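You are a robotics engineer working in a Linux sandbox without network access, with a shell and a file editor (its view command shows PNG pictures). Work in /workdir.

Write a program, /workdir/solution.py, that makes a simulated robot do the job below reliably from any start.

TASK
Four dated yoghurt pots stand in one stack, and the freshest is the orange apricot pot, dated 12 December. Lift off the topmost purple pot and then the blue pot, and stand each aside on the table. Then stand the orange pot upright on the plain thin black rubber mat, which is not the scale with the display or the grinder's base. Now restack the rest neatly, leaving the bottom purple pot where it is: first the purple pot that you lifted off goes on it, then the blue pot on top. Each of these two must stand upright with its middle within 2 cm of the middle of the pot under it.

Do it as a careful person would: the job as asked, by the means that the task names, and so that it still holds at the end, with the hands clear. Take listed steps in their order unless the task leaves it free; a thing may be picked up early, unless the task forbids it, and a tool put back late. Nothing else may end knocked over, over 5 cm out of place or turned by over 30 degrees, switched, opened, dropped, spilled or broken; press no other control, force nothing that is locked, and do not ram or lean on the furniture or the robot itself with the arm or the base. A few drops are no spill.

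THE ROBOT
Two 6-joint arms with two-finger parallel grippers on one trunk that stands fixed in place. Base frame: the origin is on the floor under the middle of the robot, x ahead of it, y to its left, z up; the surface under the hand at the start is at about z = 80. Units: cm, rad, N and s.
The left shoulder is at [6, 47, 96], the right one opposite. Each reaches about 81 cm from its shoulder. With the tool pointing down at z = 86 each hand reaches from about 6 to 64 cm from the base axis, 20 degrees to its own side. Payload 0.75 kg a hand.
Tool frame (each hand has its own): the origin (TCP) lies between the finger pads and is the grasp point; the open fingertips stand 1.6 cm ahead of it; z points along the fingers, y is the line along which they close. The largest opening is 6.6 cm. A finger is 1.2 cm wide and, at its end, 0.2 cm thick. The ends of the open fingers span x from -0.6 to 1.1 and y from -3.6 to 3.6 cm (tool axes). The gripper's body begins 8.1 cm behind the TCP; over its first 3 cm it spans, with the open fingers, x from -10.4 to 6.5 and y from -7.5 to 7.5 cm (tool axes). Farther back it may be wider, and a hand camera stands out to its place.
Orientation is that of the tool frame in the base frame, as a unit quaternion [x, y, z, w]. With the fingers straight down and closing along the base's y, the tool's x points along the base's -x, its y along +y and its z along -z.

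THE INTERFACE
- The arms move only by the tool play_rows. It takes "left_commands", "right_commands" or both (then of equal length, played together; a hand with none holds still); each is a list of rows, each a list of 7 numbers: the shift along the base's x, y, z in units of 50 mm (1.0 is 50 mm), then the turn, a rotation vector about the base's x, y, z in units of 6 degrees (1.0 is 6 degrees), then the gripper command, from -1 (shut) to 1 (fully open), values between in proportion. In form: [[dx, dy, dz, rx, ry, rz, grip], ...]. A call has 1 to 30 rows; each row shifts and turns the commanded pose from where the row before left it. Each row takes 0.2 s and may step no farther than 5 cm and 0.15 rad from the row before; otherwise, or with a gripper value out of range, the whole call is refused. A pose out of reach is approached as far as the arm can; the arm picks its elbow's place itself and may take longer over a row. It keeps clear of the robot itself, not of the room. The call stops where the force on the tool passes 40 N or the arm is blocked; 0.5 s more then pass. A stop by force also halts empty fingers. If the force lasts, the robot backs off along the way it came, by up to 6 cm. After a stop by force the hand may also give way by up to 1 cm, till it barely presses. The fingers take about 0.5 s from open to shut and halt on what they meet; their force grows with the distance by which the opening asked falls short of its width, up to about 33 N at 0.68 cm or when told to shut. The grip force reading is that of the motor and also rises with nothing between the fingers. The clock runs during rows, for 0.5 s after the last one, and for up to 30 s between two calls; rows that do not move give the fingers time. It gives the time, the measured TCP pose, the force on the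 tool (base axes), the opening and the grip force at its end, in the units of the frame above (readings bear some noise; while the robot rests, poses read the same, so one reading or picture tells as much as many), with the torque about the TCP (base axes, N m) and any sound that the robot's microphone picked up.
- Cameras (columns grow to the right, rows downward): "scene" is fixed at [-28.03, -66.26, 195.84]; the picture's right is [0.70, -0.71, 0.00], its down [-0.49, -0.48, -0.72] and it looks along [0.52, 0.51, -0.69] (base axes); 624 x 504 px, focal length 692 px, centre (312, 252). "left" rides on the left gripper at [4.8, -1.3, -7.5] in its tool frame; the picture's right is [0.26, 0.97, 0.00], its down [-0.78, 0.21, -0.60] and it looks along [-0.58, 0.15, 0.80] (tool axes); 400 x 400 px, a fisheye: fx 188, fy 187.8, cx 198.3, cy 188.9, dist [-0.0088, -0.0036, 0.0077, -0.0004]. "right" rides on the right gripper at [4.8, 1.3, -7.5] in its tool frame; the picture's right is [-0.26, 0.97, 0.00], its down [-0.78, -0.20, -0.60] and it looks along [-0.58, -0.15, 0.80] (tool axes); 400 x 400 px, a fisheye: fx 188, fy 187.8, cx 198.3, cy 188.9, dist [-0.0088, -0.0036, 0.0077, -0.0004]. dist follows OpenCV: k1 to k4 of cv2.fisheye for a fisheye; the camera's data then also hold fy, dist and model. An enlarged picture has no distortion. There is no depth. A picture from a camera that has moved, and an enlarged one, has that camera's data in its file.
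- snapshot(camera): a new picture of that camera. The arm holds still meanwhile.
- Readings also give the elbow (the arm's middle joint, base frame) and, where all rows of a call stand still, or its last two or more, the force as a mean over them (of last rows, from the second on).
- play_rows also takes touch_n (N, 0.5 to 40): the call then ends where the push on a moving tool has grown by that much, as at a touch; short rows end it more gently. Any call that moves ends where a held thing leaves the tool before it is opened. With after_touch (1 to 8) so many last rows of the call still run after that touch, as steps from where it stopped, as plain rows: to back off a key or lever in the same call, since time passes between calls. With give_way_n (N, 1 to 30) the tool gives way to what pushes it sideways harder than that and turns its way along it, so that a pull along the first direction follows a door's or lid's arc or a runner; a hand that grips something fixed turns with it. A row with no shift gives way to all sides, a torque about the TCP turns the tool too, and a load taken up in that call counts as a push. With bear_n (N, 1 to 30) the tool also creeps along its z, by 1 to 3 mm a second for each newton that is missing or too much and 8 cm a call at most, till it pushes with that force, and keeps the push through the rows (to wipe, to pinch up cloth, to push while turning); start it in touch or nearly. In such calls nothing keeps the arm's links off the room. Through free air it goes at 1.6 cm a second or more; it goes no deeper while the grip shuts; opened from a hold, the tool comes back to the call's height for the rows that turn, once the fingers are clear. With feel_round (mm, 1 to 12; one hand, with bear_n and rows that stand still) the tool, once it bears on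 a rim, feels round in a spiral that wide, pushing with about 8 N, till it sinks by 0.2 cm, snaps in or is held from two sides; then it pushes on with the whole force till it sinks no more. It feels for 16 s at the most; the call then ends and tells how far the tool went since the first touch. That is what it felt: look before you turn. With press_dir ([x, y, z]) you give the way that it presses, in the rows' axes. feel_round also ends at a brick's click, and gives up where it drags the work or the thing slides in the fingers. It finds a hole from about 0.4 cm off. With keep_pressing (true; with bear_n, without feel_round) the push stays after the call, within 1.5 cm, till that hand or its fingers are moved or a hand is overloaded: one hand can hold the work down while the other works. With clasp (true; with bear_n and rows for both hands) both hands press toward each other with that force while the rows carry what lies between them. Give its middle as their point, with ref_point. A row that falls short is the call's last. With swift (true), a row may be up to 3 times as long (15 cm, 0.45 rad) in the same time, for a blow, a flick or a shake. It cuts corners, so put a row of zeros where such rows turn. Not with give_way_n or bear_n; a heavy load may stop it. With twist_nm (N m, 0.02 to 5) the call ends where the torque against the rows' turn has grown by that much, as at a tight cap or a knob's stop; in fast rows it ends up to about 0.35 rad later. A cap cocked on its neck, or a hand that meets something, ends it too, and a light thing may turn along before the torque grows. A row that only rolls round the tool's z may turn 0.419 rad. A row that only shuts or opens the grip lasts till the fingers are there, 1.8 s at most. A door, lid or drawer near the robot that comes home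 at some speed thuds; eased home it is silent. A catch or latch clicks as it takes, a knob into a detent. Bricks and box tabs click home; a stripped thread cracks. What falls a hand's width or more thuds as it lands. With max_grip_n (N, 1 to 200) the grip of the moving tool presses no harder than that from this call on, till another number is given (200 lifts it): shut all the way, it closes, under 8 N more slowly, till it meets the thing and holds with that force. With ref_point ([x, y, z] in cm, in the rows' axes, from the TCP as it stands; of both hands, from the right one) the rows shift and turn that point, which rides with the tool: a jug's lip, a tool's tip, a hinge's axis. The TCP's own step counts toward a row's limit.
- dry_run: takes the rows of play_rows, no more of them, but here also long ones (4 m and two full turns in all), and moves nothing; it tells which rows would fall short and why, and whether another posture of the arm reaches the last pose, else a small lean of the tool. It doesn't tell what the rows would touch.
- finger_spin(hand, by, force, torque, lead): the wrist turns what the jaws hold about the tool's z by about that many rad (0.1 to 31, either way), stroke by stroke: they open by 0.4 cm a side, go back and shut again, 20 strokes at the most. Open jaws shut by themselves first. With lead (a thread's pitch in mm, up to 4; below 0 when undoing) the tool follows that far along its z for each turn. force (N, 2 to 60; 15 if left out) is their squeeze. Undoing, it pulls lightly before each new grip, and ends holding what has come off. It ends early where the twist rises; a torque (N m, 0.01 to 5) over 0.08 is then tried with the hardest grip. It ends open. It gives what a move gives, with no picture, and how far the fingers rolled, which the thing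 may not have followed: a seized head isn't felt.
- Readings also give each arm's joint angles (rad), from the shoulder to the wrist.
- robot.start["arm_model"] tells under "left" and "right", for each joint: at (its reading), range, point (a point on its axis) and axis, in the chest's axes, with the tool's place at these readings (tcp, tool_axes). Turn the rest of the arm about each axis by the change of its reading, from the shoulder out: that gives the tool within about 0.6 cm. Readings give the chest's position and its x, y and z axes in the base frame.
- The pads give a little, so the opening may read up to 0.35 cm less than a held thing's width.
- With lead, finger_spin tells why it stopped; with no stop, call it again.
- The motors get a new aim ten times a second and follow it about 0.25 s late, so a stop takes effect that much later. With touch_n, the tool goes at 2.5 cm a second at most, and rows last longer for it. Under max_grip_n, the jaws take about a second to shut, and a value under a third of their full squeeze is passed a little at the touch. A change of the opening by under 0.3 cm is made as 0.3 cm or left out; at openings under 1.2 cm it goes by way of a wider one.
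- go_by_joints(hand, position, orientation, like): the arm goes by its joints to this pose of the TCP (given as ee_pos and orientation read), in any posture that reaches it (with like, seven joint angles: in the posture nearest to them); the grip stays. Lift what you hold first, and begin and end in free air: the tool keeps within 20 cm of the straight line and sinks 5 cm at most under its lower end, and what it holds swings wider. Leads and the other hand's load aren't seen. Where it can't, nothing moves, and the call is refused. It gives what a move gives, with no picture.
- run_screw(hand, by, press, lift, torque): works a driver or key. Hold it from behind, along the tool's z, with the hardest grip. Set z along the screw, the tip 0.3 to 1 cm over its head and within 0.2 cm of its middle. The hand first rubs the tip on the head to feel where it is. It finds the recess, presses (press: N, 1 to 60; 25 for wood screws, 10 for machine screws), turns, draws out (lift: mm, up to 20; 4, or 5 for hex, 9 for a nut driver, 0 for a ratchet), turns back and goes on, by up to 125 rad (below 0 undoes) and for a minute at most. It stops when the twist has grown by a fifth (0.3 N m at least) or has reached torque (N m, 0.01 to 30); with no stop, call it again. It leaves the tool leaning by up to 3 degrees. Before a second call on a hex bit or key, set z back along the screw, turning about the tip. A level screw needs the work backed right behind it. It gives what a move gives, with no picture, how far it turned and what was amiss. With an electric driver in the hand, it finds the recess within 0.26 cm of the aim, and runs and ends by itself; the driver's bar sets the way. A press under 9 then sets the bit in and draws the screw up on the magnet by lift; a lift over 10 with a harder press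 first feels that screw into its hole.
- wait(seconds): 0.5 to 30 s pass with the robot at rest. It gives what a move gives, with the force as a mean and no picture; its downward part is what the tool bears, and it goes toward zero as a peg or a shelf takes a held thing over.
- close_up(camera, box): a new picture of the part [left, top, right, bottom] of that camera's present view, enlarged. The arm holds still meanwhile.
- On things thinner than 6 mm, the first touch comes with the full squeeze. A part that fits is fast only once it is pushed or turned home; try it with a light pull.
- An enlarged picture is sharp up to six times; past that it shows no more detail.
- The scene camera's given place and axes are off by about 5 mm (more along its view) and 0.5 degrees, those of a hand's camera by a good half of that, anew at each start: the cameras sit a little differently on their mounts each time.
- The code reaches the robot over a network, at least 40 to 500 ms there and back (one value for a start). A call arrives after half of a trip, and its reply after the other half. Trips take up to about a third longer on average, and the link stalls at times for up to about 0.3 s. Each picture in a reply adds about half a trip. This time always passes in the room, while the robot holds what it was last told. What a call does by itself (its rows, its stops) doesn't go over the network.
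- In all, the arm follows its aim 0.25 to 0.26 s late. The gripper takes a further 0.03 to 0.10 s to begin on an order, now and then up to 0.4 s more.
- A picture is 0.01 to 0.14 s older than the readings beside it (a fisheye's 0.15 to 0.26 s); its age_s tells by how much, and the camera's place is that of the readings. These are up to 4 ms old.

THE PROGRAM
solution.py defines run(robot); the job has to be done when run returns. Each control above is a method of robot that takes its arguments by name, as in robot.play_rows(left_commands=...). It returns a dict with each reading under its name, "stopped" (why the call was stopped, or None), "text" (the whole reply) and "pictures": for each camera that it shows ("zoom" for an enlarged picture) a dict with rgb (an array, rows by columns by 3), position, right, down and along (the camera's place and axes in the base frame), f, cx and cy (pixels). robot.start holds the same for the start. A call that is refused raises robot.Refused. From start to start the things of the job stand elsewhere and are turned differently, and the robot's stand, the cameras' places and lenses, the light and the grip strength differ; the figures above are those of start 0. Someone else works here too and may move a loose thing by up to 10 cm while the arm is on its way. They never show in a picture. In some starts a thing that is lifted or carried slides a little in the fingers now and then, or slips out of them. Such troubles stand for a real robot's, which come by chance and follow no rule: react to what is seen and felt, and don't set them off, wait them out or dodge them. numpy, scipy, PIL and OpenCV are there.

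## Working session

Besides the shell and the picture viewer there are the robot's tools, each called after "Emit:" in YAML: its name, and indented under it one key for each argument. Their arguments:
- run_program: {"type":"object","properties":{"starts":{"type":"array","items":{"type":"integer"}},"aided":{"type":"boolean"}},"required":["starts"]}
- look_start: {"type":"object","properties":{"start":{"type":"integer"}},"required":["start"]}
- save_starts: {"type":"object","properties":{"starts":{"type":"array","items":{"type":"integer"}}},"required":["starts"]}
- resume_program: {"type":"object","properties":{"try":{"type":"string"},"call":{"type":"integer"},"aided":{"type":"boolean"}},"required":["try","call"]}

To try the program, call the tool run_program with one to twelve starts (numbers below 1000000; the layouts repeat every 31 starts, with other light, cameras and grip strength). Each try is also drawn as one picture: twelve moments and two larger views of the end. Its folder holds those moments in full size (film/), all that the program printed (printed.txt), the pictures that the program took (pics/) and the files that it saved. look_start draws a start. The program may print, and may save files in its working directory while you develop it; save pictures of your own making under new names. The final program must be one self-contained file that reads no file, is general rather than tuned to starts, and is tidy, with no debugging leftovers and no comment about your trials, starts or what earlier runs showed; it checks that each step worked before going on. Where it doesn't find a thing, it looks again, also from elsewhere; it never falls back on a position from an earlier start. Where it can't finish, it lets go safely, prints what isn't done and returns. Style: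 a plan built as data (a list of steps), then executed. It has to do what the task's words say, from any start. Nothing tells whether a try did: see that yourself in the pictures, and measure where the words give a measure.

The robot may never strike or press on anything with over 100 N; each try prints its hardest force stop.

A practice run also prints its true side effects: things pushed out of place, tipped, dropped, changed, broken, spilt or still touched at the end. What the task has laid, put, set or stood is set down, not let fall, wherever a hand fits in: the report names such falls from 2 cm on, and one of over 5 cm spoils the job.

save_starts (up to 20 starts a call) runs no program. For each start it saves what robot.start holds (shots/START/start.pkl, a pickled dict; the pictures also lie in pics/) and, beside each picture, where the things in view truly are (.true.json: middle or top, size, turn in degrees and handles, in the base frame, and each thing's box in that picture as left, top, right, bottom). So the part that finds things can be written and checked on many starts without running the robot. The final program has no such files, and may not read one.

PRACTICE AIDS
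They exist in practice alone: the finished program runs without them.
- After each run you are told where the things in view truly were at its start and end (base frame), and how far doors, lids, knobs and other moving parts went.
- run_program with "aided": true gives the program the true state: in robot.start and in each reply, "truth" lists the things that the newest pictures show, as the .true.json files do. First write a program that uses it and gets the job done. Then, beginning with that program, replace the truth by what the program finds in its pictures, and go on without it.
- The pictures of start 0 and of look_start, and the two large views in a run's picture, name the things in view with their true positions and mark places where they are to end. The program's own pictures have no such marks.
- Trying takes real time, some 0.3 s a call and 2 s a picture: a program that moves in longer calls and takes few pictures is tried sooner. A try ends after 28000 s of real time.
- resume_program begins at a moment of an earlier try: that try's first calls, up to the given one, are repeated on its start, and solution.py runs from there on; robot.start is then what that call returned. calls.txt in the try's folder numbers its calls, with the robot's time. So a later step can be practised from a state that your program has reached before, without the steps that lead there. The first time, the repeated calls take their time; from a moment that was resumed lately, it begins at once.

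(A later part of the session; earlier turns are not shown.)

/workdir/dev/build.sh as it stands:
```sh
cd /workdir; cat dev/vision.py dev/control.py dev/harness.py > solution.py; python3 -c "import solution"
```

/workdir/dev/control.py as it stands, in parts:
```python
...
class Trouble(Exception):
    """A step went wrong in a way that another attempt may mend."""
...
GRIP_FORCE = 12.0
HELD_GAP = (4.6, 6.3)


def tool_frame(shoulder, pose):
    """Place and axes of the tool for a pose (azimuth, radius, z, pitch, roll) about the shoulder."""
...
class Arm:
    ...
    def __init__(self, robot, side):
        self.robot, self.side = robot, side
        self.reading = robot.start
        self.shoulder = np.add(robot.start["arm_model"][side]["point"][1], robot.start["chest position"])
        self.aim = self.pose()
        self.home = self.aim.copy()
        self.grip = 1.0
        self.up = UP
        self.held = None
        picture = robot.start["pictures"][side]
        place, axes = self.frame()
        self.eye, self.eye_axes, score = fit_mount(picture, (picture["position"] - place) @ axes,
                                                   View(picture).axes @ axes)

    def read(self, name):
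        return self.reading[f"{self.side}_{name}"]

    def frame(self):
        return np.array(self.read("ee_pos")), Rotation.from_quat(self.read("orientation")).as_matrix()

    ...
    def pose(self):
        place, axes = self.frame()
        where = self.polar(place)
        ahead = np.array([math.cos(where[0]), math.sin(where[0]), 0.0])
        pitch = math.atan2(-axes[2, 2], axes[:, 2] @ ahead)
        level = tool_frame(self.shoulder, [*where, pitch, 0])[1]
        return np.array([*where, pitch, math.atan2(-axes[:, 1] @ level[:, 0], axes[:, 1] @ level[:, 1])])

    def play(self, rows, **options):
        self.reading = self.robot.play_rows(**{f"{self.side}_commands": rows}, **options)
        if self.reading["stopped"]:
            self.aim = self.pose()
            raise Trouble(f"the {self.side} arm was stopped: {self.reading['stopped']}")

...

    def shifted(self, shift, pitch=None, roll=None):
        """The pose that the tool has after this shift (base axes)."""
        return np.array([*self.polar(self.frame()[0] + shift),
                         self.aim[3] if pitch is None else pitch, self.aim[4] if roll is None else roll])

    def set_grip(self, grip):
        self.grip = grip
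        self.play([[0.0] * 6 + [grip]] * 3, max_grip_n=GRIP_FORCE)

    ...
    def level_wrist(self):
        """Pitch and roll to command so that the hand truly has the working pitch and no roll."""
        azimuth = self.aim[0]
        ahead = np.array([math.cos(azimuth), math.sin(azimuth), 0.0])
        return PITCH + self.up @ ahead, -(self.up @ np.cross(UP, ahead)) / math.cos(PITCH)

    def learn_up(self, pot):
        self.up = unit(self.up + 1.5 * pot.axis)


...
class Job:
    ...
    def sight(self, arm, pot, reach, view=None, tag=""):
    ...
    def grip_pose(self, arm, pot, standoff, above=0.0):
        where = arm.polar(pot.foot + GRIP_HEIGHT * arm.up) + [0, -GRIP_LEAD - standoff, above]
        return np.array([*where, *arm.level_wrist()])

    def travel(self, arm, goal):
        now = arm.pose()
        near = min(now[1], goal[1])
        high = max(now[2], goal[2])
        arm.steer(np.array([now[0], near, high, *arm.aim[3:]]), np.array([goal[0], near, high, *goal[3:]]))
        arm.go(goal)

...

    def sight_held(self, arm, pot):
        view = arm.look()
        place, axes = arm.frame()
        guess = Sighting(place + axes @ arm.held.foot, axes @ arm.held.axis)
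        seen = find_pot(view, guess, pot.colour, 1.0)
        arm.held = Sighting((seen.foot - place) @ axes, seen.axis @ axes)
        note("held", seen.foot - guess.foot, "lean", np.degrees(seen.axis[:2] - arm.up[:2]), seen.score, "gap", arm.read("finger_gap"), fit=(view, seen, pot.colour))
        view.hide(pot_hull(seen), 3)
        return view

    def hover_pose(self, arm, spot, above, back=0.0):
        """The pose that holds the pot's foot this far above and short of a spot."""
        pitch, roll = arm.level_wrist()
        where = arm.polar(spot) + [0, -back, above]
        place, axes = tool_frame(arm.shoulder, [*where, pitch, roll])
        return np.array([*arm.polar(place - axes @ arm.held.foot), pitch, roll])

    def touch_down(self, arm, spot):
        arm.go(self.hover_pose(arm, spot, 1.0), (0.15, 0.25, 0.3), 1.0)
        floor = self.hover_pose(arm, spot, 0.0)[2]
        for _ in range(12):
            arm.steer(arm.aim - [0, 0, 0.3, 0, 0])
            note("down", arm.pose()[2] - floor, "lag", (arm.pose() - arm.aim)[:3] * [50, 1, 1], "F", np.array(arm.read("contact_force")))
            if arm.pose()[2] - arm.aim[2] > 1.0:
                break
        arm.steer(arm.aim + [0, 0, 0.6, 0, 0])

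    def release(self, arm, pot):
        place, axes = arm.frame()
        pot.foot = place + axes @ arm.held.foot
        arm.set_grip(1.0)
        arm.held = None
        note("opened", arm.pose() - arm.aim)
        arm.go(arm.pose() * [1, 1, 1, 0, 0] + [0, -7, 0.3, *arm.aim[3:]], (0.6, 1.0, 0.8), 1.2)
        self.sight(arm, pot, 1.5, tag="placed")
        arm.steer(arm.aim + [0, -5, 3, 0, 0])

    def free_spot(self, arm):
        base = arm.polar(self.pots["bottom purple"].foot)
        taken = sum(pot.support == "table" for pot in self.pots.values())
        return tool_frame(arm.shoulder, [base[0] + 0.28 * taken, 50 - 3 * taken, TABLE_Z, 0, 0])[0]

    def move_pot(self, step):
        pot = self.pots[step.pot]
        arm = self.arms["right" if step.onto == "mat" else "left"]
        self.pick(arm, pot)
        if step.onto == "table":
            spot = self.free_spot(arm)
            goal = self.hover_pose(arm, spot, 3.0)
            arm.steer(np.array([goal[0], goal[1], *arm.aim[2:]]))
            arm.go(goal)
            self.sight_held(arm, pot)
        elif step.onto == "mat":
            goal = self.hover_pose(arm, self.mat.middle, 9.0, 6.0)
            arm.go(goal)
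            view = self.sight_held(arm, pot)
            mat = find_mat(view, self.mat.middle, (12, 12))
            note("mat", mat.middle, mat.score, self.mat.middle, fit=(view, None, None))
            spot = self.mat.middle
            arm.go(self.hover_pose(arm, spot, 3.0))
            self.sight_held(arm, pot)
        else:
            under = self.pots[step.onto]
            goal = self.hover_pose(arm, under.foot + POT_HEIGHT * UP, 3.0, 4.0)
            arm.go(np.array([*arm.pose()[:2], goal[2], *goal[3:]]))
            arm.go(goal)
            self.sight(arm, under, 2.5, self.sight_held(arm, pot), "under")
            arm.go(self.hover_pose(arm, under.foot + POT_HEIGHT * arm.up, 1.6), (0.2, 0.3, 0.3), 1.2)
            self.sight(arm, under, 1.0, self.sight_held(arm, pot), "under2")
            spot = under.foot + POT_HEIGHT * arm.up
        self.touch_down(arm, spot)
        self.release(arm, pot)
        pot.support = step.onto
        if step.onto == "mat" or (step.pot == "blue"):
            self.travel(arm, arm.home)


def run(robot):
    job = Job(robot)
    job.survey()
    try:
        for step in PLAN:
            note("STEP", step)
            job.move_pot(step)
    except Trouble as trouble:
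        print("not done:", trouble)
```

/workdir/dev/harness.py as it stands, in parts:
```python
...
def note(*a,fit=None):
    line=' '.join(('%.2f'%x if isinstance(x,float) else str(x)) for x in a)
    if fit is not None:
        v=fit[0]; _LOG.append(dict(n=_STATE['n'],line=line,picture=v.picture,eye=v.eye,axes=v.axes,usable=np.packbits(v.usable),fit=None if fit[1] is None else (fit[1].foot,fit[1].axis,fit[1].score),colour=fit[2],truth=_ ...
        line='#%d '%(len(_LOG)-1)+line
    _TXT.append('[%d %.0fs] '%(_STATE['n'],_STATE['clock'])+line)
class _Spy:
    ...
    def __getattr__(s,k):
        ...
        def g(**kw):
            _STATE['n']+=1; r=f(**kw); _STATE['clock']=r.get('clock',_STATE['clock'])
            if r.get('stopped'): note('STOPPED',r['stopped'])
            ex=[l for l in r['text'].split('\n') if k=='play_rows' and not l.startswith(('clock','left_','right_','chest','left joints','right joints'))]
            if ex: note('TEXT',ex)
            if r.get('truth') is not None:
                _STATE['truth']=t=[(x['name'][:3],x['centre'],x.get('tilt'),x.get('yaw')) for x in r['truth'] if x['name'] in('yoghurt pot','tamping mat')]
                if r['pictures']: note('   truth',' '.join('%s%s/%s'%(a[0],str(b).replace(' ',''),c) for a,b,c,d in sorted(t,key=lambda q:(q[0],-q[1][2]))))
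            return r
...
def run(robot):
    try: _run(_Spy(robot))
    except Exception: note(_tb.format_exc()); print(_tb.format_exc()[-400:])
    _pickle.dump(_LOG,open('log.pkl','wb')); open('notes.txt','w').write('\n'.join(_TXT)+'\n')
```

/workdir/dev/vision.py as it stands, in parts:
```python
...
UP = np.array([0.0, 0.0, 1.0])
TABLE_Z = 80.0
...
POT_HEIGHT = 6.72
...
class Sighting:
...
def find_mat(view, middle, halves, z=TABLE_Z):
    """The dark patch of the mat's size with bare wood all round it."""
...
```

View /tmp/a.png

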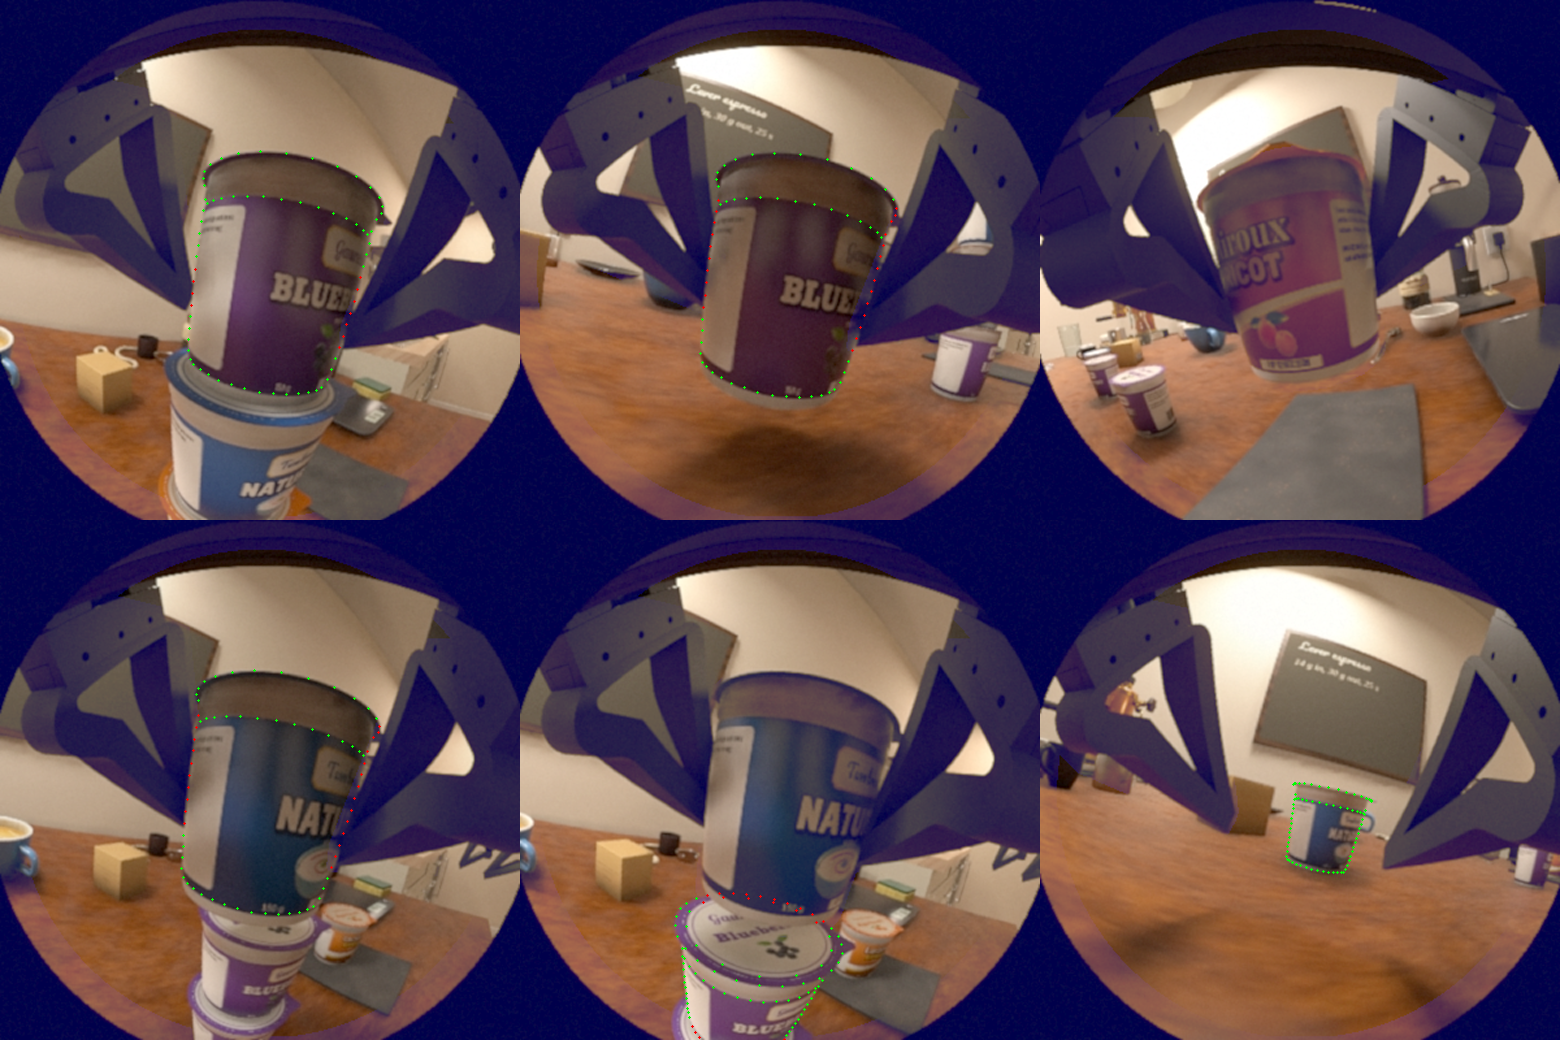

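```bash
cd /workdir; python3 - <<'E'
s=open('dev/control.py').read()
a=s.index("    def play(self"); b=s.index("    def shifted(")
s=s[:a]+'''    def joints(self, pose):
        """Swing, shoulder, elbow, wrist and roll angles that give a pose; None if it is out of reach."""
        azimuth, radius, z, pitch, roll = pose
        upper, fore, hand = self.links
        out, rise = radius - hand * math.cos(pitch), z - self.shoulder[2] + hand * math.sin(pitch)
        cosine = (out ** 2 + rise ** 2 - upper ** 2 - fore ** 2) / (2 * upper * fore)
        bend = math.acos(np.clip(cosine, -1, 1))
        lift = math.atan2(rise, out) + math.atan2(fore * math.sin(bend), upper + fore * math.cos(bend))
        return np.array([azimuth, lift, bend, pitch + lift - bend, roll])

    def pose_of(self, joints):
        azimuth, lift, bend, wrist, roll = joints
        slopes = np.array([lift, lift - bend, lift - bend - wrist])
        return np.array([azimuth, self.links @ np.cos(slopes), self.shoulder[2] + self.links @ np.sin(slopes),
                         -slopes[2], roll])

    def play(self, rows, **options):
        self.reading = self.robot.play_rows(**{f"{self.side}_commands": rows}, **options)
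        if self.reading["stopped"] or "out of reach" in self.reading["text"]:
            self.aim = self.pose()
            raise Trouble(f"the {self.side} arm stopped short: {self.reading['stopped'] or 'out of reach'}")

    def steer(self, *aims, speed=4.0):
        """Lead the commanded pose through these poses, easing in and out of each leg."""
        rows = []
        for aim in aims:
            span = aim - self.aim
            length = math.hypot(span[0] * max(aim[1], self.aim[1]), span[1], span[2])
            if length < 0.01 and np.abs(span[3:]).max() < 1e-3:
                continue
            count = math.ceil(1.57 * max(length / speed, np.linalg.norm(span[[0, 3, 4]]) / 0.13))
            shares = (1 - np.cos(np.linspace(0, np.pi, count + 1))) / 2
            frames = [tool_frame(self.shoulder, self.aim + share * span) for share in shares]
            for (p0, a0), (p1, a1) in zip(frames, frames[1:]):
                spin = Rotation.from_matrix(a1 @ a0.T).as_rotvec()
                rows.append([*((p1 - p0) / 5).tolist(), *(spin / math.radians(6)).tolist(), self.grip])
            self.aim = np.array(aim, float)
        for i in range(0, len(rows), 30):
            self.play(rows[i:i + 30])

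    def glide(self, *goals, speed=4.0):
        """One pass through the goals, each joint's command leading it by what its friction needs."""
        loaded = self.held is not None
        here = self.joints(self.pose())
        lead = self.joints(self.aim) - here
        aims = []
        for goal in goals:
            start, here = here, self.joints(goal)
            ways = np.sign(here - start) * (np.abs(here - start) > DEAD_ANGLE)
            lead = np.array([self.leads.get((joint, way, loaded), self.leads.get((joint, way, False), lead[joint]))
                             for joint, way in enumerate(ways)])
            if np.abs(here - start)[1:4].max() > 0.04 and not aims:
                aims.append(self.pose_of(start + 0.2 * (self.joints(self.aim) - start) + 0.8 * lead))
            aims.append(self.pose_of(here + lead))
        self.steer(*aims, speed=speed)
        now = self.joints(self.pose())
        lead = self.joints(self.aim) - now
        for joint, way in enumerate(ways):
            if way:
                stuck = abs(now[joint] - start[joint]) < 0.25 * abs(here[joint] - start[joint])
                self.leads[joint, way, loaded] = np.clip(lead[joint] + stuck * way * 0.0015, -MAX_LEAD, MAX_LEAD)
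        note("  glide", "dq", 100*(here-start)[:4], "lead", 100*lead[:4], "err", (self.pose() - goals[-1])[:4] * [goals[-1][1], 1, 1, 57])

    def miss(self, goal):
        """How far the goal lies to the side, ahead and above."""
        return (goal - self.pose())[:3] * [goal[1], 1, 1]

    def go(self, *goals, within=(0.8, 1.0, 0.8), speed=4.0):
        """Move through the goals and correct until the readings are at the last one."""
        self.glide(*goals, speed=speed)
        for _ in range(5):
            if (np.abs(self.miss(goals[-1])) <= within).all():
                break
            self.glide(goals[-1], speed=speed)

'''+s[b:]
s=s.replace('''        self.aim = self.pose()
        self.home''','''        points = np.array(robot.start["arm_model"][side]["point"])
        chain = np.array([points[1], points[3], points[5], robot.start["arm_model"][side]["tcp"]])
        self.links = np.linalg.norm(np.diff(chain, axis=0), axis=1)
        self.leads = {}
        self.aim = self.pose()
        self.home''')
s=s.replace("HELD_GAP = (4.6, 6.3)","HELD_GAP = (4.6, 6.3)\nDEAD_ANGLE = np.array([0.001, 0.002, 0.002, 0.006, 0.02])\nMAX_LEAD = 0.06")
a=s.index("    def travel(self"); b=s.index("    def sight_held(")
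s=s[:a]+'''    def travel(self, arm, goal, carried=None, **options):
        """Up, across and down to the goal, high enough to clear the pots along the way."""
        now = arm.pose()
        path = np.array([tool_frame(arm.shoulder, pose)[0][:2] for pose in np.linspace(now, goal, 20)])
        high = max([TABLE_Z + 10, goal[2]] + [pot.foot[2] + POT_HEIGHT + 5.5 for pot in self.pots.values() if pot is not carried
                                  and np.linalg.norm(path - pot.foot[:2], axis=1).min() < 11])
        if min(now[1], goal[1]) < 34:
            high = max(high, TABLE_Z + 20)
        legs = [np.array([*now[:2], high, *now[3:]])] if now[2] < high - 0.8 else []
        if goal[2] < high or (carried and goal[2] < now[2] - 1):
            legs.append(np.array([*goal[:2], max(high, now[2]) if carried else high, *goal[3:]]))
        arm.go(*legs, goal, **options)

    def pick(self, arm, pot):
        self.travel(arm, self.grip_pose(arm, pot, 12, 1.0))
        arm.learn_up(self.sight(arm, pot, 4.0, tag="far"))
        for standoff, tolerance in ((3.5, (0.3, 0.8, 0.7)), (0.0, (0.22, 0.45, 0.45))):
            for _ in range(4):
                arm.go(self.grip_pose(arm, pot, standoff), within=np.multiply(tolerance, 0.6), speed=1.5)
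                seen = self.sight(arm, pot, 1.2, tag=str(standoff))
                if standoff:
                    arm.learn_up(seen)
                miss = arm.miss(self.grip_pose(arm, pot, standoff))
                note("miss", miss)
                if (np.abs(miss) < tolerance).all():
                    break
        arm.set_grip(-1.0)
        note("gap", arm.read("finger_gap"), arm.read("grip_force"))
        if not HELD_GAP[0] < arm.read("finger_gap") < HELD_GAP[1]:
            raise Trouble(f"the {pot.name} pot is not between the fingers")
        place, axes = arm.frame()
        arm.held = Sighting((pot.foot - place) @ axes, arm.up @ axes)
        arm.go(arm.shifted(2.8 * UP, *arm.level_wrist()), within=(0.6, 1.0, 0.6), speed=1.5)
        self.sight_held(arm, pot)

'''+s[b:]
a=s.index("    def touch_down("); b=s.index("    def free_spot(")
s=s[:a]+'''    def touch_down(self, arm, spot):
        arm.go(self.hover_pose(arm, spot, 1.0), within=(0.2, 0.3, 0.5), speed=1.0)
        floor = self.hover_pose(arm, spot, 0.0)[2]
        arm.glide(self.hover_pose(arm, spot, min(arm.pose()[2] - floor - 0.4, 0.5)), speed=1.0)
        stalls = 0
        for _ in range(10):
            before = arm.pose()[2]
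            arm.steer(arm.aim - [0, 0, 0.3, 0, 0])
            note("down", arm.pose()[2] - floor, "lag", (arm.pose() - arm.aim)[:3] * [50, 1, 1], "F", np.array(arm.read("contact_force")))
            stalls = stalls + 1 if before - arm.pose()[2] < 0.12 and arm.pose()[2] < floor + 0.6 else 0
            if stalls == 2:
                break

    def release(self, arm, pot):
        place, axes = arm.frame()
        pot.foot = place + axes @ arm.held.foot
        arm.steer(arm.aim + [0, 0, 0.5, 0, 0])
        arm.set_grip(1.0)
        arm.held = None
        arm.glide(arm.pose() + [0, -11.5, 0.8, 0, 0], speed=2.0)
        self.sight(arm, pot, 1.5, tag="placed")

'''+s[b:]
a=s.index('''        if step.onto == "table":'''); b=s.index("        self.touch_down(arm, spot)")
s=s[:a]+'''        if step.onto == "table":
            spot = self.free_spot(arm)
            self.travel(arm, self.hover_pose(arm, spot, 2.5), pot)
            self.sight_held(arm, pot)
        elif step.onto == "mat":
            self.travel(arm, self.hover_pose(arm, self.mat.middle, 9.0, 12.0), pot)
            view = self.sight_held(arm, pot)
            mat = find_mat(view, self.mat.middle, (12, 12))
            note("mat", mat.middle, mat.score, self.mat.middle, fit=(view, None, None))
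            spot = mat.middle
            arm.go(self.hover_pose(arm, spot, 2.5))
            self.sight_held(arm, pot)
        else:
            under = self.pots[step.onto]
            self.travel(arm, self.hover_pose(arm, under.foot + POT_HEIGHT * UP, 3.0, 4.0), pot)
            self.sight(arm, under, 2.5, self.sight_held(arm, pot), "under")
            arm.go(self.hover_pose(arm, under.foot + POT_HEIGHT * arm.up, 1.8), within=(0.3, 0.4, 0.5), speed=1.2)
            self.sight(arm, under, 1.0, self.sight_held(arm, pot), "under2")
            spot = under.foot + POT_HEIGHT * arm.up
'''+s[b:]
s=s.replace('''        print("not done:", trouble)''','''        print("not done:", trouble)
        note("TROUBLE", trouble)
        robot.wait(seconds=2)
        for c in ("scene", "left", "right"):
            robot.snapshot(camera=c)''')
open('dev/control.py','w').write(s)
s=open('dev/harness.py').read()
s=s.replace("_STATE['n']+=1; r=f(**kw);","_STATE['n']+=1; _t=_time.time(); r=f(**kw); _STATE[k]=_STATE.get(k,0)+_time.time()-_t;")
s=s.replace("    _pickle.dump(","    note('WALL',{k:round(v) for k,v in _STATE.items() if k!='truth'})\n    _pickle.dump(")
open('dev/harness.py','w').write(s)
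E
sh dev/build.sh
```

```text
(no output)
```

Emit:
run_program:
  starts: [0,1,10,28]
  aided: true

```text
start 0: the program ran to its end; ended at 228 s after 133 calls; force stops 0; side effects: none; picture: runs/007_start0/film.png
truly, at the start (base frame, cm): yoghurt pot middle [44.0, 0.0, 103.5], turned -90.0 degrees; wooden table top [64.9, 25.0, 80.0], turned -90.0 degrees; yoghurt pot middle [44.0, 0.0, 96.8], turned -90.0 degrees; yoghurt pot middle [44.0, 0.0, 90.1], turned -90.0 degrees; tamping mat middle [44.6, -17.7, 80.3], turned -152.0 degrees; yoghurt pot middle [44.0, 0.0, 83.4], turned -90.0 degrees; kitchen scale tare button middle [49.4, -46.5, 81.9], slid to -0.0 (shut 0.0, open 0.2); basket box lid middle [59.0, 41.1, 86.4], turned to -0.0 degrees (shut 0.0, open 150.0); espresso cup middle [52.5, 66.0, 82.8], turned 180.0 degrees; basket box middle [59.4, 41.4, 83.2], turned 132.0 degrees; sponge middle [57.0, -57.0, 81.6]; kitchen scale middle [58.0, -41.0, 80.9], turned -90.0 degrees
truly, at the end (base frame, cm): yoghurt pot middle [44.3, -0.1, 90.1], turned -90.0 degrees; wooden table top [64.9, 25.0, 80.0], turned -90.0 degrees; yoghurt pot middle [44.2, -0.3, 96.8], turned -90.0 degrees; yoghurt pot middle [44.4, -18.0, 84.0], turned -102.0 degrees; tamping mat middle [44.6, -17.7, 80.3], turned -152.0 degrees; yoghurt pot middle [44.0, 0.0, 83.4], turned -90.0 degrees; kitchen scale tare button middle [49.4, -46.5, 81.9], slid to -0.0 (shut 0.0, open 0.2); basket box lid middle [59.0, 41.1, 86.4], turned to -0.0 degrees (shut 0.0, open 150.0); espresso cup middle [52.5, 66.0, 82.8], turned 180.0 degrees; basket box middle [59.4, 41.4, 83.2], turned 132.0 degrees
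truly, parts that move: kitchen scale tare button slides from 0 (shut) to 2 (open) mm: -0 at the start, -0 to -0 on the way, -0 at the end; basket box lid turns from 0 (shut) to 150 (open) degrees: -0 at the start, -0 to -0 on the way, -0 at the end; tamper box lid turns from 0 (shut) to 150 (open) degrees: -0 at the start, -0 to -0 on the way, -0 at the end

start 1: the program ran to its end; ended at 198 s after 143 calls; force stops 0; side effects: none; picture: runs/007_start1/film.png
truly, at the start (base frame, cm): yoghurt pot middle [44.0, 5.0, 103.5], turned -90.0 degrees; wooden table top [64.9, 30.0, 80.0], turned -90.0 degrees; yoghurt pot middle [44.0, 5.0, 96.8], turned -90.0 degrees; yoghurt pot middle [44.0, 5.0, 90.1], turned -90.0 degrees; tamping mat middle [46.9, -10.1, 80.3], turned 180.0 degrees; yoghurt pot middle [44.0, 5.0, 83.4], turned -90.0 degrees; basket box lid middle [59.0, 46.1, 86.4], turned to -0.0 degrees (shut 0.0, open 150.0); sponge middle [57.0, -52.0, 81.6]; basket box middle [59.4, 46.4, 83.2], turned 132.0 degrees
truly, at the end (base frame, cm): yoghurt pot middle [43.9, 4.8, 90.1], turned -89.0 degrees; wooden table top [64.9, 30.0, 80.0], turned -90.0 degrees; yoghurt pot middle [43.8, 4.6, 96.8], turned -90.0 degrees; yoghurt pot middle [44.1, -5.9, 84.0], turned -95.0 degrees; tamping mat middle [46.8, -10.4, 80.3], turned -180.0 degrees; yoghurt pot middle [44.0, 5.0, 83.4], turned -90.0 degrees; basket box lid middle [59.0, 46.1, 86.4], turned to -0.0 degrees (shut 0.0, open 150.0); sponge middle [57.0, -52.0, 81.6]; basket box middle [59.4, 46.4, 83.2], turned 132.0 degrees
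truly, parts that move: basket box lid turns from 0 (shut) to 150 (open) degrees: -0 at the start, -0 to -0 on the way, -0 at the end; tamper box lid turns from 0 (shut) to 150 (open) degrees: -0 at the start, -0 to -0 on the way, -0 at the end

start 10: the program ran to its end; ended at 33 s after 26 calls; force stops 0; side effects: yoghurt cup tipped; picture: runs/007_start10/film.png
truly, at the start (base frame, cm): yoghurt pot middle [49.0, 5.0, 103.5], turned -90.0 degrees; wooden table top [69.9, 30.0, 80.0], turned -90.0 degrees; yoghurt pot middle [49.0, 5.0, 96.8], turned -90.0 degrees; yoghurt pot middle [49.0, 5.0, 90.1], turned -90.0 degrees; tamping mat middle [48.8, -11.1, 80.3], turned 138.0 degrees; yoghurt pot middle [49.0, 5.0, 83.4], turned -90.0 degrees; basket box lid middle [64.0, 46.1, 86.4], turned to -0.0 degrees (shut 0.0, open 150.0)
truly, at the end (base frame, cm): yoghurt pot middle [47.9, 24.8, 82.9], turned -124.0 degrees; wooden table top [69.9, 30.0, 80.0], turned -90.0 degrees; yoghurt pot middle [49.0, 5.0, 96.8], turned -90.0 degrees; yoghurt pot middle [49.0, 5.0, 90.1], turned -90.0 degrees; tamping mat middle [48.8, -11.1, 80.3], turned 138.0 degrees; yoghurt pot middle [49.0, 5.0, 83.4], turned -90.0 degrees; basket box lid middle [64.0, 46.1, 86.4], turned to -0.0 degrees (shut 0.0, open 150.0); basket box middle [64.4, 46.4, 83.2], turned 132.0 degrees; latte cup middle [80.6, 27.1, 83.9], turned -90.0 degrees
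truly, parts that move: basket box lid turns from 0 (shut) to 150 (open) degrees: -0 at the start, -0 to -0 on the way, -0 at the end; tamper box lid turns from 0 (shut) to 150 (open) degrees: -0 at the start, -0 to -0 on the way, -0 at the end; right table drawer slides from 0 (shut) to 280 (open) mm: 0 at the start, 0 to 0 on the way, 0 at the end; kitchen scale tare button slides from 0 (shut) to 2 (open) mm: -0 at the start, -0 to -0 on the way, -0 at the end
not done: the upper purple pot is not where it was

start 28: the program ran to its end; ended at 204 s after 134 calls; force stops 0; side effects: none; picture: runs/007_start28/film.png
truly, at the start (base frame, cm): yoghurt pot middle [49.0, 10.0, 103.5], turned -90.0 degrees; wooden table top [69.9, 35.0, 80.0], turned -90.0 degrees; yoghurt pot middle [49.0, 10.0, 96.8], turned -90.0 degrees; yoghurt pot middle [49.0, 10.0, 90.1], turned -90.0 degrees; tamping mat middle [50.7, -7.4, 80.3], turned 156.0 degrees; yoghurt pot middle [49.0, 10.0, 83.4], turned -90.0 degrees; kitchen scale tare button middle [54.4, -36.5, 81.9], slid to -0.0 (shut 0.0, open 0.2)
truly, at the end (base frame, cm): yoghurt pot middle [49.2, 10.0, 90.1], turned -90.0 degrees; wooden table top [69.9, 35.0, 80.0], turned -90.0 degrees; yoghurt pot middle [49.4, 10.1, 96.8], turned -90.0 degrees; yoghurt pot middle [49.7, -8.5, 84.0], turned -101.0 degrees; tamping mat middle [50.7, -7.4, 80.3], turned 156.0 degrees; yoghurt pot middle [49.0, 10.0, 83.4], turned -90.0 degrees; kitchen scale tare button middle [54.4, -36.5, 81.9], slid to -0.0 (shut 0.0, open 0.2)
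truly, parts that move: kitchen scale tare button slides from 0 (shut) to 2 (open) mm: -0 at the start, -0 to -0 on the way, -0 at the end; tamper box lid turns from 0 (shut) to 150 (open) degrees: -0 at the start, -0 to -0 on the way, -0 at the end; basket box lid turns from 0 (shut) to 150 (open) degrees: -0 at the start, -0 to -0 on the way, -0 at the end
```

```bash
cd /workdir; ls runs; grep -H "WALL\|TROUBLE\|STOPPED\|TEXT" runs/0{07,08,09,10}*/notes.txt | cut -c1-330
```

```text
003_start3
004_start3
005_start3
006_start3
007_start0
007_start1
007_start10
007_start28
runs/007_start0/notes.txt:[133 227s] WALL {'n': 133, 'clock': 227, 'play_rows': 378, 'snapshot': 56}
runs/007_start1/notes.txt:[1 5s] TEXT ['head pan, tilt: [-0.288, 0.682]']
runs/007_start1/notes.txt:[3 8s] TEXT ['head pan, tilt: [-0.288, 0.682]']
runs/007_start1/notes.txt:[4 9s] TEXT ['head pan, tilt: [-0.288, 0.682]']
runs/007_start1/notes.txt:[6 11s] TEXT ['head pan, tilt: [-0.288, 0.682]']
runs/007_start1/notes.txt:[7 12s] TEXT ['head pan, tilt: [-0.288, 0.682]']
runs/007_start1/notes.txt:[9 14s] TEXT ['head pan, tilt: [-0.288, 0.682]']
runs/007_start1/notes.txt:[10 16s] TEXT ['head pan, tilt: [-0.288, 0.682]']
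runs/007_start1/notes.txt:[11 16s] TEXT ['head pan, tilt: [-0.288, 0.682]']
runs/007_start1/notes.txt:[13 21s] TEXT ['head pan, tilt: [-0.288, 0.682]']
runs/007_start1/notes.txt:[15 23s] TEXT ['head pan, tilt: [-0.288, 0.682]']
runs/007_start1/notes.txt:[16 24s] TEXT ['head pan, tilt: [-0.288, 0.682]']
runs/007_start1/notes.txt:[17 26s] TEXT ['head pan, tilt: [-0.288, 0.682]']
runs/007_start1/notes.txt:[18 27s] TEXT ['head pan, tilt: [-0.288, 0.682]']
runs/007_start1/notes.txt:[19 28s] TEXT ['head pan, tilt: [-0.288, 0.682]']
runs/007_start1/notes.txt:[20 28s] TEXT ['head pan, tilt: [-0.288, 0.682]']
runs/007_start1/notes.txt:[21 29s] TEXT ['head pan, tilt: [-0.288, 0.682]']
runs/007_start1/notes.txt:[22 30s] TEXT ['head pan, tilt: [-0.288, 0.682]']
runs/007_start1/notes.txt:[23 31s] TEXT ['head pan, tilt: [-0.288, 0.682]']
runs/007_start1/notes.txt:[24 32s] TEXT ['head pan, tilt: [-0.288, 0.682]']
runs/007_start1/notes.txt:[25 35s] TEXT ['head pan, tilt: [-0.288, 0.682]']
runs/007_start1/notes.txt:[27 38s] TEXT ['head pan, tilt: [-0.288, 0.682]']
runs/007_start1/notes.txt:[29 42s] TEXT ['head pan, tilt: [-0.288, 0.682]']
runs/007_start1/notes.txt:[31 43s] TEXT ['head pan, tilt: [-0.288, 0.682]']
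runs/007_start1/notes.txt:[33 46s] TEXT ['head pan, tilt: [-0.288, 0.682]']
runs/007_start1/notes.txt:[34 48s] TEXT ['head pan, tilt: [-0.288, 0.682]']
runs/007_start1/notes.txt:[35 48s] TEXT ['head pan, tilt: [-0.288, 0.682]']
runs/007_start1/notes.txt:[37 54s] TEXT ['head pan, tilt: [-0.288, 0.682]']
runs/007_start1/notes.txt:[39 56s] TEXT ['head pan, tilt: [-0.288, 0.682]']
runs/007_start1/notes.txt:[40 56s] TEXT ['head pan, tilt: [-0.288, 0.682]']
runs/007_start1/notes.txt:[41 57s] TEXT ['head pan, tilt: [-0.288, 0.682]']
runs/007_start1/notes.txt:[42 58s] TEXT ['head pan, tilt: [-0.288, 0.682]']
runs/007_start1/notes.txt:[43 59s] TEXT ['head pan, tilt: [-0.288, 0.682]']
runs/007_start1/notes.txt:[44 59s] TEXT ['head pan, tilt: [-0.288, 0.682]']
runs/007_start1/notes.txt:[45 60s] TEXT ['head pan, tilt: [-0.288, 0.682]']
runs/007_start1/notes.txt:[46 62s] TEXT ['head pan, tilt: [-0.288, 0.682]']
runs/007_start1/notes.txt:[47 64s] TEXT ['head pan, tilt: [-0.288, 0.682]']
runs/007_start1/notes.txt:[49 70s] TEXT ['head pan, tilt: [-0.288, 0.682]']
runs/007_start1/notes.txt:[50 77s] TEXT ['head pan, tilt: [-0.288, 0.682]']
runs/007_start1/notes.txt:[52 80s] TEXT ['head pan, tilt: [-0.288, 0.682]']
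runs/007_start1/notes.txt:[53 81s] TEXT ['head pan, tilt: [-0.288, 0.682]']
runs/007_start1/notes.txt:[55 82s] TEXT ['head pan, tilt: [-0.288, 0.682]']
runs/007_start1/notes.txt:[56 83s] TEXT ['head pan, tilt: [-0.288, 0.682]']
runs/007_start1/notes.txt:[58 84s] TEXT ['head pan, tilt: [-0.288, 0.682]']
runs/007_start1/notes.txt:[60 86s] TEXT ['head pan, tilt: [-0.288, 0.682]']
runs/007_start1/notes.txt:[61 87s] TEXT ['head pan, tilt: [-0.288, 0.682]']
runs/007_start1/notes.txt:[63 88s] TEXT ['head pan, tilt: [-0.288, 0.682]']
runs/007_start1/notes.txt:[64 89s] TEXT ['head pan, tilt: [-0.288, 0.682]']
runs/007_start1/notes.txt:[66 92s] TEXT ['head pan, tilt: [-0.288, 0.682]']
runs/007_start1/notes.txt:[67 93s] TEXT ['head pan, tilt: [-0.288, 0.682]']
runs/007_start1/notes.txt:[68 94s] TEXT ['head pan, tilt: [-0.288, 0.682]']
runs/007_start1/notes.txt:[70 98s] TEXT ['head pan, tilt: [-0.288, 0.682]']
runs/007_start1/notes.txt:[71 99s] TEXT ['head pan, tilt: [-0.288, 0.682]']
runs/007_start1/notes.txt:[73 101s] TEXT ['head pan, tilt: [-0.288, 0.682]']
runs/007_start1/notes.txt:[75 102s] TEXT ['head pan, tilt: [-0.288, 0.682]']
runs/007_start1/notes.txt:[76 104s] TEXT ['head pan, tilt: [-0.288, 0.682]']
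runs/007_start1/notes.txt:[77 104s] TEXT ['head pan, tilt: [-0.288, 0.682]']
runs/007_start1/notes.txt:[78 105s] TEXT ['head pan, tilt: [-0.288, 0.682]']
runs/007_start1/notes.txt:[79 106s] TEXT ['head pan, tilt: [-0.288, 0.682]']
runs/007_start1/notes.txt:[80 107s] TEXT ['head pan, tilt: [-0.288, 0.682]']
runs/007_start1/notes.txt:[81 109s] TEXT ['head pan, tilt: [-0.288, 0.682]']
runs/007_start1/notes.txt:[82 109s] TEXT ['head pan, tilt: [-0.288, 0.682]']
runs/007_start1/notes.txt:[83 110s] TEXT ['head pan, tilt: [-0.288, 0.682]']
runs/007_start1/notes.txt:[84 111s] TEXT ['head pan, tilt: [-0.288, 0.682]']
runs/007_start1/notes.txt:[85 112s] TEXT ['head pan, tilt: [-0.288, 0.682]']
runs/007_start1/notes.txt:[86 112s] TEXT ['head pan, tilt: [-0.288, 0.682]']
runs/007_start1/notes.txt:[87 113s] TEXT ['head pan, tilt: [-0.288, 0.682]']
runs/007_start1/notes.txt:[88 115s] TEXT ['head pan, tilt: [-0.288, 0.682]']
runs/007_start1/notes.txt:[89 117s] TEXT ['head pan, tilt: [-0.288, 0.682]']
runs/007_start1/notes.txt:[91 124s] TEXT ['head pan, tilt: [-0.288, 0.682]']
runs/007_start1/notes.txt:[92 125s] TEXT ['head pan, tilt: [-0.288, 0.682]']
runs/007_start1/notes.txt:[93 126s] TEXT ['head pan, tilt: [-0.288, 0.682]']
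runs/007_start1/notes.txt:[94 131s] TEXT ['head pan, tilt: [-0.288, 0.682]']
runs/007_start1/notes.txt:[96 134s] TEXT ['head pan, tilt: [-0.288, 0.682]']
runs/007_start1/notes.txt:[97 135s] TEXT ['head pan, tilt: [-0.288, 0.682]']
runs/007_start1/notes.txt:[99 137s] TEXT ['head pan, tilt: [-0.288, 0.682]']
runs/007_start1/notes.txt:[101 139s] TEXT ['head pan, tilt: [-0.288, 0.682]']
runs/007_start1/notes.txt:[102 141s] TEXT ['head pan, tilt: [-0.288, 0.682]']
runs/007_start1/notes.txt:[104 144s] TEXT ['head pan, tilt: [-0.288, 0.682]']
runs/007_start1/notes.txt:[106 147s] TEXT ['head pan, tilt: [-0.288, 0.682]']
runs/007_start1/notes.txt:[108 148s] TEXT ['head pan, tilt: [-0.288, 0.682]']
runs/007_start1/notes.txt:[109 149s] TEXT ['head pan, tilt: [-0.288, 0.682]']
runs/007_start1/notes.txt:[110 150s] TEXT ['head pan, tilt: [-0.288, 0.682]']
runs/007_start1/notes.txt:[111 151s] TEXT ['head pan, tilt: [-0.288, 0.682]']
runs/007_start1/notes.txt:[112 151s] TEXT ['head pan, tilt: [-0.288, 0.682]']
runs/007_start1/notes.txt:[113 152s] TEXT ['head pan, tilt: [-0.288, 0.682]']
runs/007_start1/notes.txt:[114 153s] TEXT ['head pan, tilt: [-0.288, 0.682]']
runs/007_start1/notes.txt:[115 154s] TEXT ['head pan, tilt: [-0.288, 0.682]']
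runs/007_start1/notes.txt:[116 157s] TEXT ['head pan, tilt: [-0.288, 0.682]']
runs/007_start1/notes.txt:[118 163s] TEXT ['head pan, tilt: [-0.288, 0.682]']
runs/007_start1/notes.txt:[120 166s] TEXT ['head pan, tilt: [-0.288, 0.682]']
runs/007_start1/notes.txt:[122 167s] TEXT ['head pan, tilt: [-0.288, 0.682]']
runs/007_start1/notes.txt:[124 169s] TEXT ['head pan, tilt: [-0.288, 0.682]']
runs/007_start1/notes.txt:[126 172s] TEXT ['head pan, tilt: [-0.288, 0.682]']
runs/007_start1/notes.txt:[127 173s] TEXT ['head pan, tilt: [-0.288, 0.682]']
runs/007_start1/notes.txt:[129 178s] TEXT ['head pan, tilt: [-0.288, 0.682]']
runs/007_start1/notes.txt:[131 181s] TEXT ['head pan, tilt: [-0.288, 0.682]']
runs/007_start1/notes.txt:[133 182s] TEXT ['head pan, tilt: [-0.288, 0.682]']
runs/007_start1/notes.txt:[134 184s] TEXT ['head pan, tilt: [-0.288, 0.682]']
runs/007_start1/notes.txt:[135 184s] TEXT ['head pan, tilt: [-0.288, 0.682]']
runs/007_start1/notes.txt:[136 185s] TEXT ['head pan, tilt: [-0.288, 0.682]']
runs/007_start1/notes.txt:[137 186s] TEXT ['head pan, tilt: [-0.288, 0.682]']
runs/007_start1/notes.txt:[138 187s] TEXT ['head pan, tilt: [-0.288, 0.682]']
runs/007_start1/notes.txt:[139 188s] TEXT ['head pan, tilt: [-0.288, 0.682]']
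runs/007_start1/notes.txt:[140 189s] TEXT ['head pan, tilt: [-0.288, 0.682]']
runs/007_start1/notes.txt:[141 192s] TEXT ['head pan, tilt: [-0.288, 0.682]']
runs/007_start1/notes.txt:[143 198s] TEXT ['head pan, tilt: [-0.288, 0.682]']
runs/007_start1/notes.txt:[143 198s] WALL {'n': 143, 'clock': 198, 'play_rows': 345, 'snapshot': 47}
runs/007_start10/notes.txt:[22 30s] TROUBLE the upper purple pot is not where it was
runs/007_start10/notes.txt:[26 33s] WALL {'n': 26, 'clock': 33, 'play_rows': 46, 'snapshot': 12, 'wait': 4}
runs/007_start28/notes.txt:[134 204s] WALL {'n': 134, 'clock': 204, 'play_rows': 333, 'snapshot': 52}grep: runs/008*/notes.txt: No such file or directory
grep: runs/009*/notes.txt: No such file or directory
grep: runs/010*/notes.txt: No such file or directory
```

```bash
cd /workdir; sed -i "s/'chest','left joints'/'chest','head','left joints'/" dev/harness.py; cat runs/007_start10/notes.txt | cut -c1-150 | tail -22; echo; sed -n '/onto=.mat/,/onto=.bottom/p' runs/007_start1/notes.txt | grep -v TEXT| sed -n '/gap/,$p' | cut -c1-150
```

```text
[7 11s] miss [-0.12  0.07  0.2 ]
[8 14s] gap 5.59 9.40
[9 15s]   glide dq [ 0.    2.43 -5.73  7.7 ] lead [ 0.2   2.58 -1.73  1.12] err [-0.02  0.25 -1.35  1.49]
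[10 16s]   glide dq [ 0.03  2.54  0.65 -0.71] lead [-0.02  4.97 -0.44 -0.03] err [ 0.13  0.26 -1.14  1.16]
[11 17s]   glide dq [-0.22  2.24  0.6  -0.4 ] lead [-0.1   4.86 -0.76  0.36] err [ 0.02 -0.06  0.   -0.09]
[12 17s]    truth t[48.8,-11.1,80.3]/0 y[49.1,5.3,106.4]/0 y[49.0,5.0,96.8]/0 y[49.0,5.0,90.1]/0 y[49.0,5.0,83.4]/0
[12 17s] #3 held [ 0.    0.29 -0.  ] lean [ 1.51 -0.3 ] 0.66 gap 5.59
[13 21s]   glide dq [  0.   -44.08  26.27 -70.35] lead [-0.07  0.11 -0.87  1.43] err [ 0.22  0.07 -0.04 -0.47]
[14 21s]    truth t[48.8,-11.1,80.3]/0 y[49.0,5.0,96.8]/0 y[49.0,5.0,90.1]/0 y[45.3,25.3,85.4]/37 y[49.0,5.0,83.4]/0
[14 21s] #4 held [-0.79 -0.18 -0.68] lean [ 3.2  -0.02] 0.32 gap 5.82
[15 23s]   glide dq [ 0.6  -3.29 -2.47  0.09] lead [ 0.43 -0.01 -2.12  1.68] err [-0.02 -0.1  -0.02  0.01]
[16 23s]   glide dq [ 0.04 -1.72 -0.39 -1.35] lead [ 0.32 -0.23 -2.03  0.64] err [ 0.05 -0.03  0.01  0.27]
[17 24s] down 0.48 lag [-0.17 -0.54 -0.15] F [-6.9  3.6  7.7]
[18 25s] down 0.44 lag [-0.16 -0.4   0.11] F [-6.9  3.2  9.5]
[21 30s]   glide dq [  0.    23.25  42.05 -18.8 ] lead [-0.09  2.15 -0.06  0.02] err [ 0.15  0.12 -0.57  0.84]
[22 30s]    truth t[48.8,-11.1,80.3]/0 y[49.0,5.0,96.8]/0 y[49.0,5.0,90.1]/0 y[49.0,5.0,83.4]/0 y[47.9,24.8,82.9]/82
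[22 30s] #5 sight placed upper purple d [ 2.41  0.5  -0.47] at [49.9  24.82 79.96] lean [ 0.98 -2.28] 0.15
[22 30s] TROUBLE the upper purple pot is not where it was
[24 33s]    truth t[48.8,-11.1,80.3]/0 y[49.0,5.0,96.8]/0 y[49.0,5.0,90.1]/0 y[49.0,5.0,83.4]/0 y[47.9,24.8,82.9]/82
[25 33s]    truth t[48.8,-11.1,80.3]/0 y[49.0,5.0,96.8]/0 y[49.0,5.0,90.1]/0 y[49.0,5.0,83.4]/0 y[47.9,24.8,82.9]/82
[26 33s]    truth t[48.8,-11.1,80.3]/0 y[49.0,5.0,96.8]/0 y[49.0,5.0,90.1]/0 y[49.0,5.0,83.4]/0 y[47.9,24.8,82.9]/82
[26 33s] WALL {'n': 26, 'clock': 33, 'play_rows': 46, 'snapshot': 12, 'wait': 4}

[66 92s] gap 5.57 9.40
[67 93s]   glide dq [ 0.    4.81 -2.58  8.17] lead [-0.45  4.69 -2.94  2.56] err [ 0.02 -0.18 -2.73  2.05]
[68 94s]   glide dq [-0.03  4.14 -0.62  1.16] lead [-0.43  4.83 -2.5   1.27] err [-0.02 -0.02 -0.02  0.48]
[69 94s]    truth t[46.9,-10.1,80.3]/0 y[44.2,4.8,92.8]/0 y[45.9,22.4,83.4]/0 y[48.5,35.1,83.4]/0 y[44.0,5.0,83.4]/0
[69 94s] #18 held [ 0.16 -0.12  0.04] lean [0.54 0.15] 0.56 gap 5.57
[70 98s]   glide dq [-20.7   56.6   94.47 -38.71] lead [-0.49  2.46 -0.05  0.02] err [-0.01  0.33  1.29 -1.69]
[71 99s]   glide dq [ 0.03 -2.37  0.95 -0.36] lead [-0.71 -0.59 -0.5   0.7 ] err [ 0.09 -0.07  0.15 -0.4 ]
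[72 99s]    truth t[46.9,-10.1,80.3]/0 y[37.8,-19.3,92.1]/1 y[45.9,22.4,83.4]/0 y[48.5,35.1,83.4]/0 y[44.0,5.0,83.4]/0
[72 99s] #19 held [-0. -0.  0.] lean [-0.45  0.  ] 0.58 gap 5.57
[72 99s] #20 mat [42.5 -4.  80.6] 0.51 [45.5 -9.5 80.6]
[73 101s]   glide dq [ 10.42 -51.35 -51.03  -0.09] lead [-0.01  0.25 -2.44  1.37] err [ 0.13  0.01 -0.33  0.05]
[74 101s]    truth t[46.9,-10.1,80.3]/0 y[43.8,-5.6,85.1]/1 y[45.9,22.4,83.4]/0 y[48.5,35.1,83.4]/0 y[44.0,5.0,83.4]/0
[74 101s] #21 held [ 0. -0.  0.] lean [ 0.26 -0.49] 0.58 gap 5.57
[75 102s]   glide dq [-0.2  -3.03 -0.11 -2.79] lead [-0.59 -0.05 -2.04 -0.25] err [ 0.06  0.14  0.26 -0.24]
[76 104s]   glide dq [-0.1  -1.62  0.34 -1.55] lead [-0.6  -0.43 -0.26  1.4 ] err [ 0.    0.29  0.59 -1.3 ]
[77 104s] down 1.07 lag [0.28 0.11 0.67] F [2.1 1.4 8.8]
[78 105s] down 1.01 lag [0.29 0.16 0.91] F [-2.1 -0.3 11.5]
[79 106s] down 0.87 lag [0.31 0.18 1.07] F [-3.5 -2.4 10.8]
[80 107s] down 0.62 lag [0.27 0.18 1.12] F [-3.6 -2.6 13.2]
[81 109s] down 0.11 lag [0.27 0.19 0.91] F [-2.5 -0.9 11.1]
[82 109s] down 0.07 lag [0.29 0.19 1.17] F [-4.7 -5.  12.7]
[83 110s] down -0.27 lag [0.26 0.18 1.13] F [-5.5 -4.5 12.5]
[84 111s] down -0.50 lag [0.26 0.17 1.2 ] F [-5.3 -5.9 13.3]
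[85 112s] down -0.57 lag [0.27 0.21 1.43] F [-7.2 -7.6 15.4]
[86 112s] down -0.58 lag [0.26 0.26 1.72] F [-7.5 -8.9 18.3]
[89 117s]   glide dq [  0.    21.35  45.68 -24.32] lead [-0.51  2.54  0.   -0.1 ] err [ 0.02  0.09 -0.7   0.84]
[90 117s]    truth t[46.8,-10.4,80.3]/0 y[44.1,-5.9,84.0]/0 y[45.9,22.4,83.4]/0 y[48.5,35.1,83.4]/0 y[44.0,5.0,83.4]/0
[90 117s] #22 sight placed orange d [-0.2   0.57  1.36] at [42.75 -3.02 81.4 ] lean [-2.63 -1.6 ] 0.44
[92 125s]   glide dq [-86.79   5.68 -29.84 142.86] lead [-0.18 -0.83 -1.44  1.15] err [-0.08 -0.65  1.05 -2.28]
[93 126s]   glide dq [ 0.34 -3.37  0.88 -0.25] lead [ 0.48 -1.16  0.36  0.35] err [-0.06 -0.33  0.35 -0.34]
[93 126s] STEP Step(pot='upper purple', onto='bottom purple')
```

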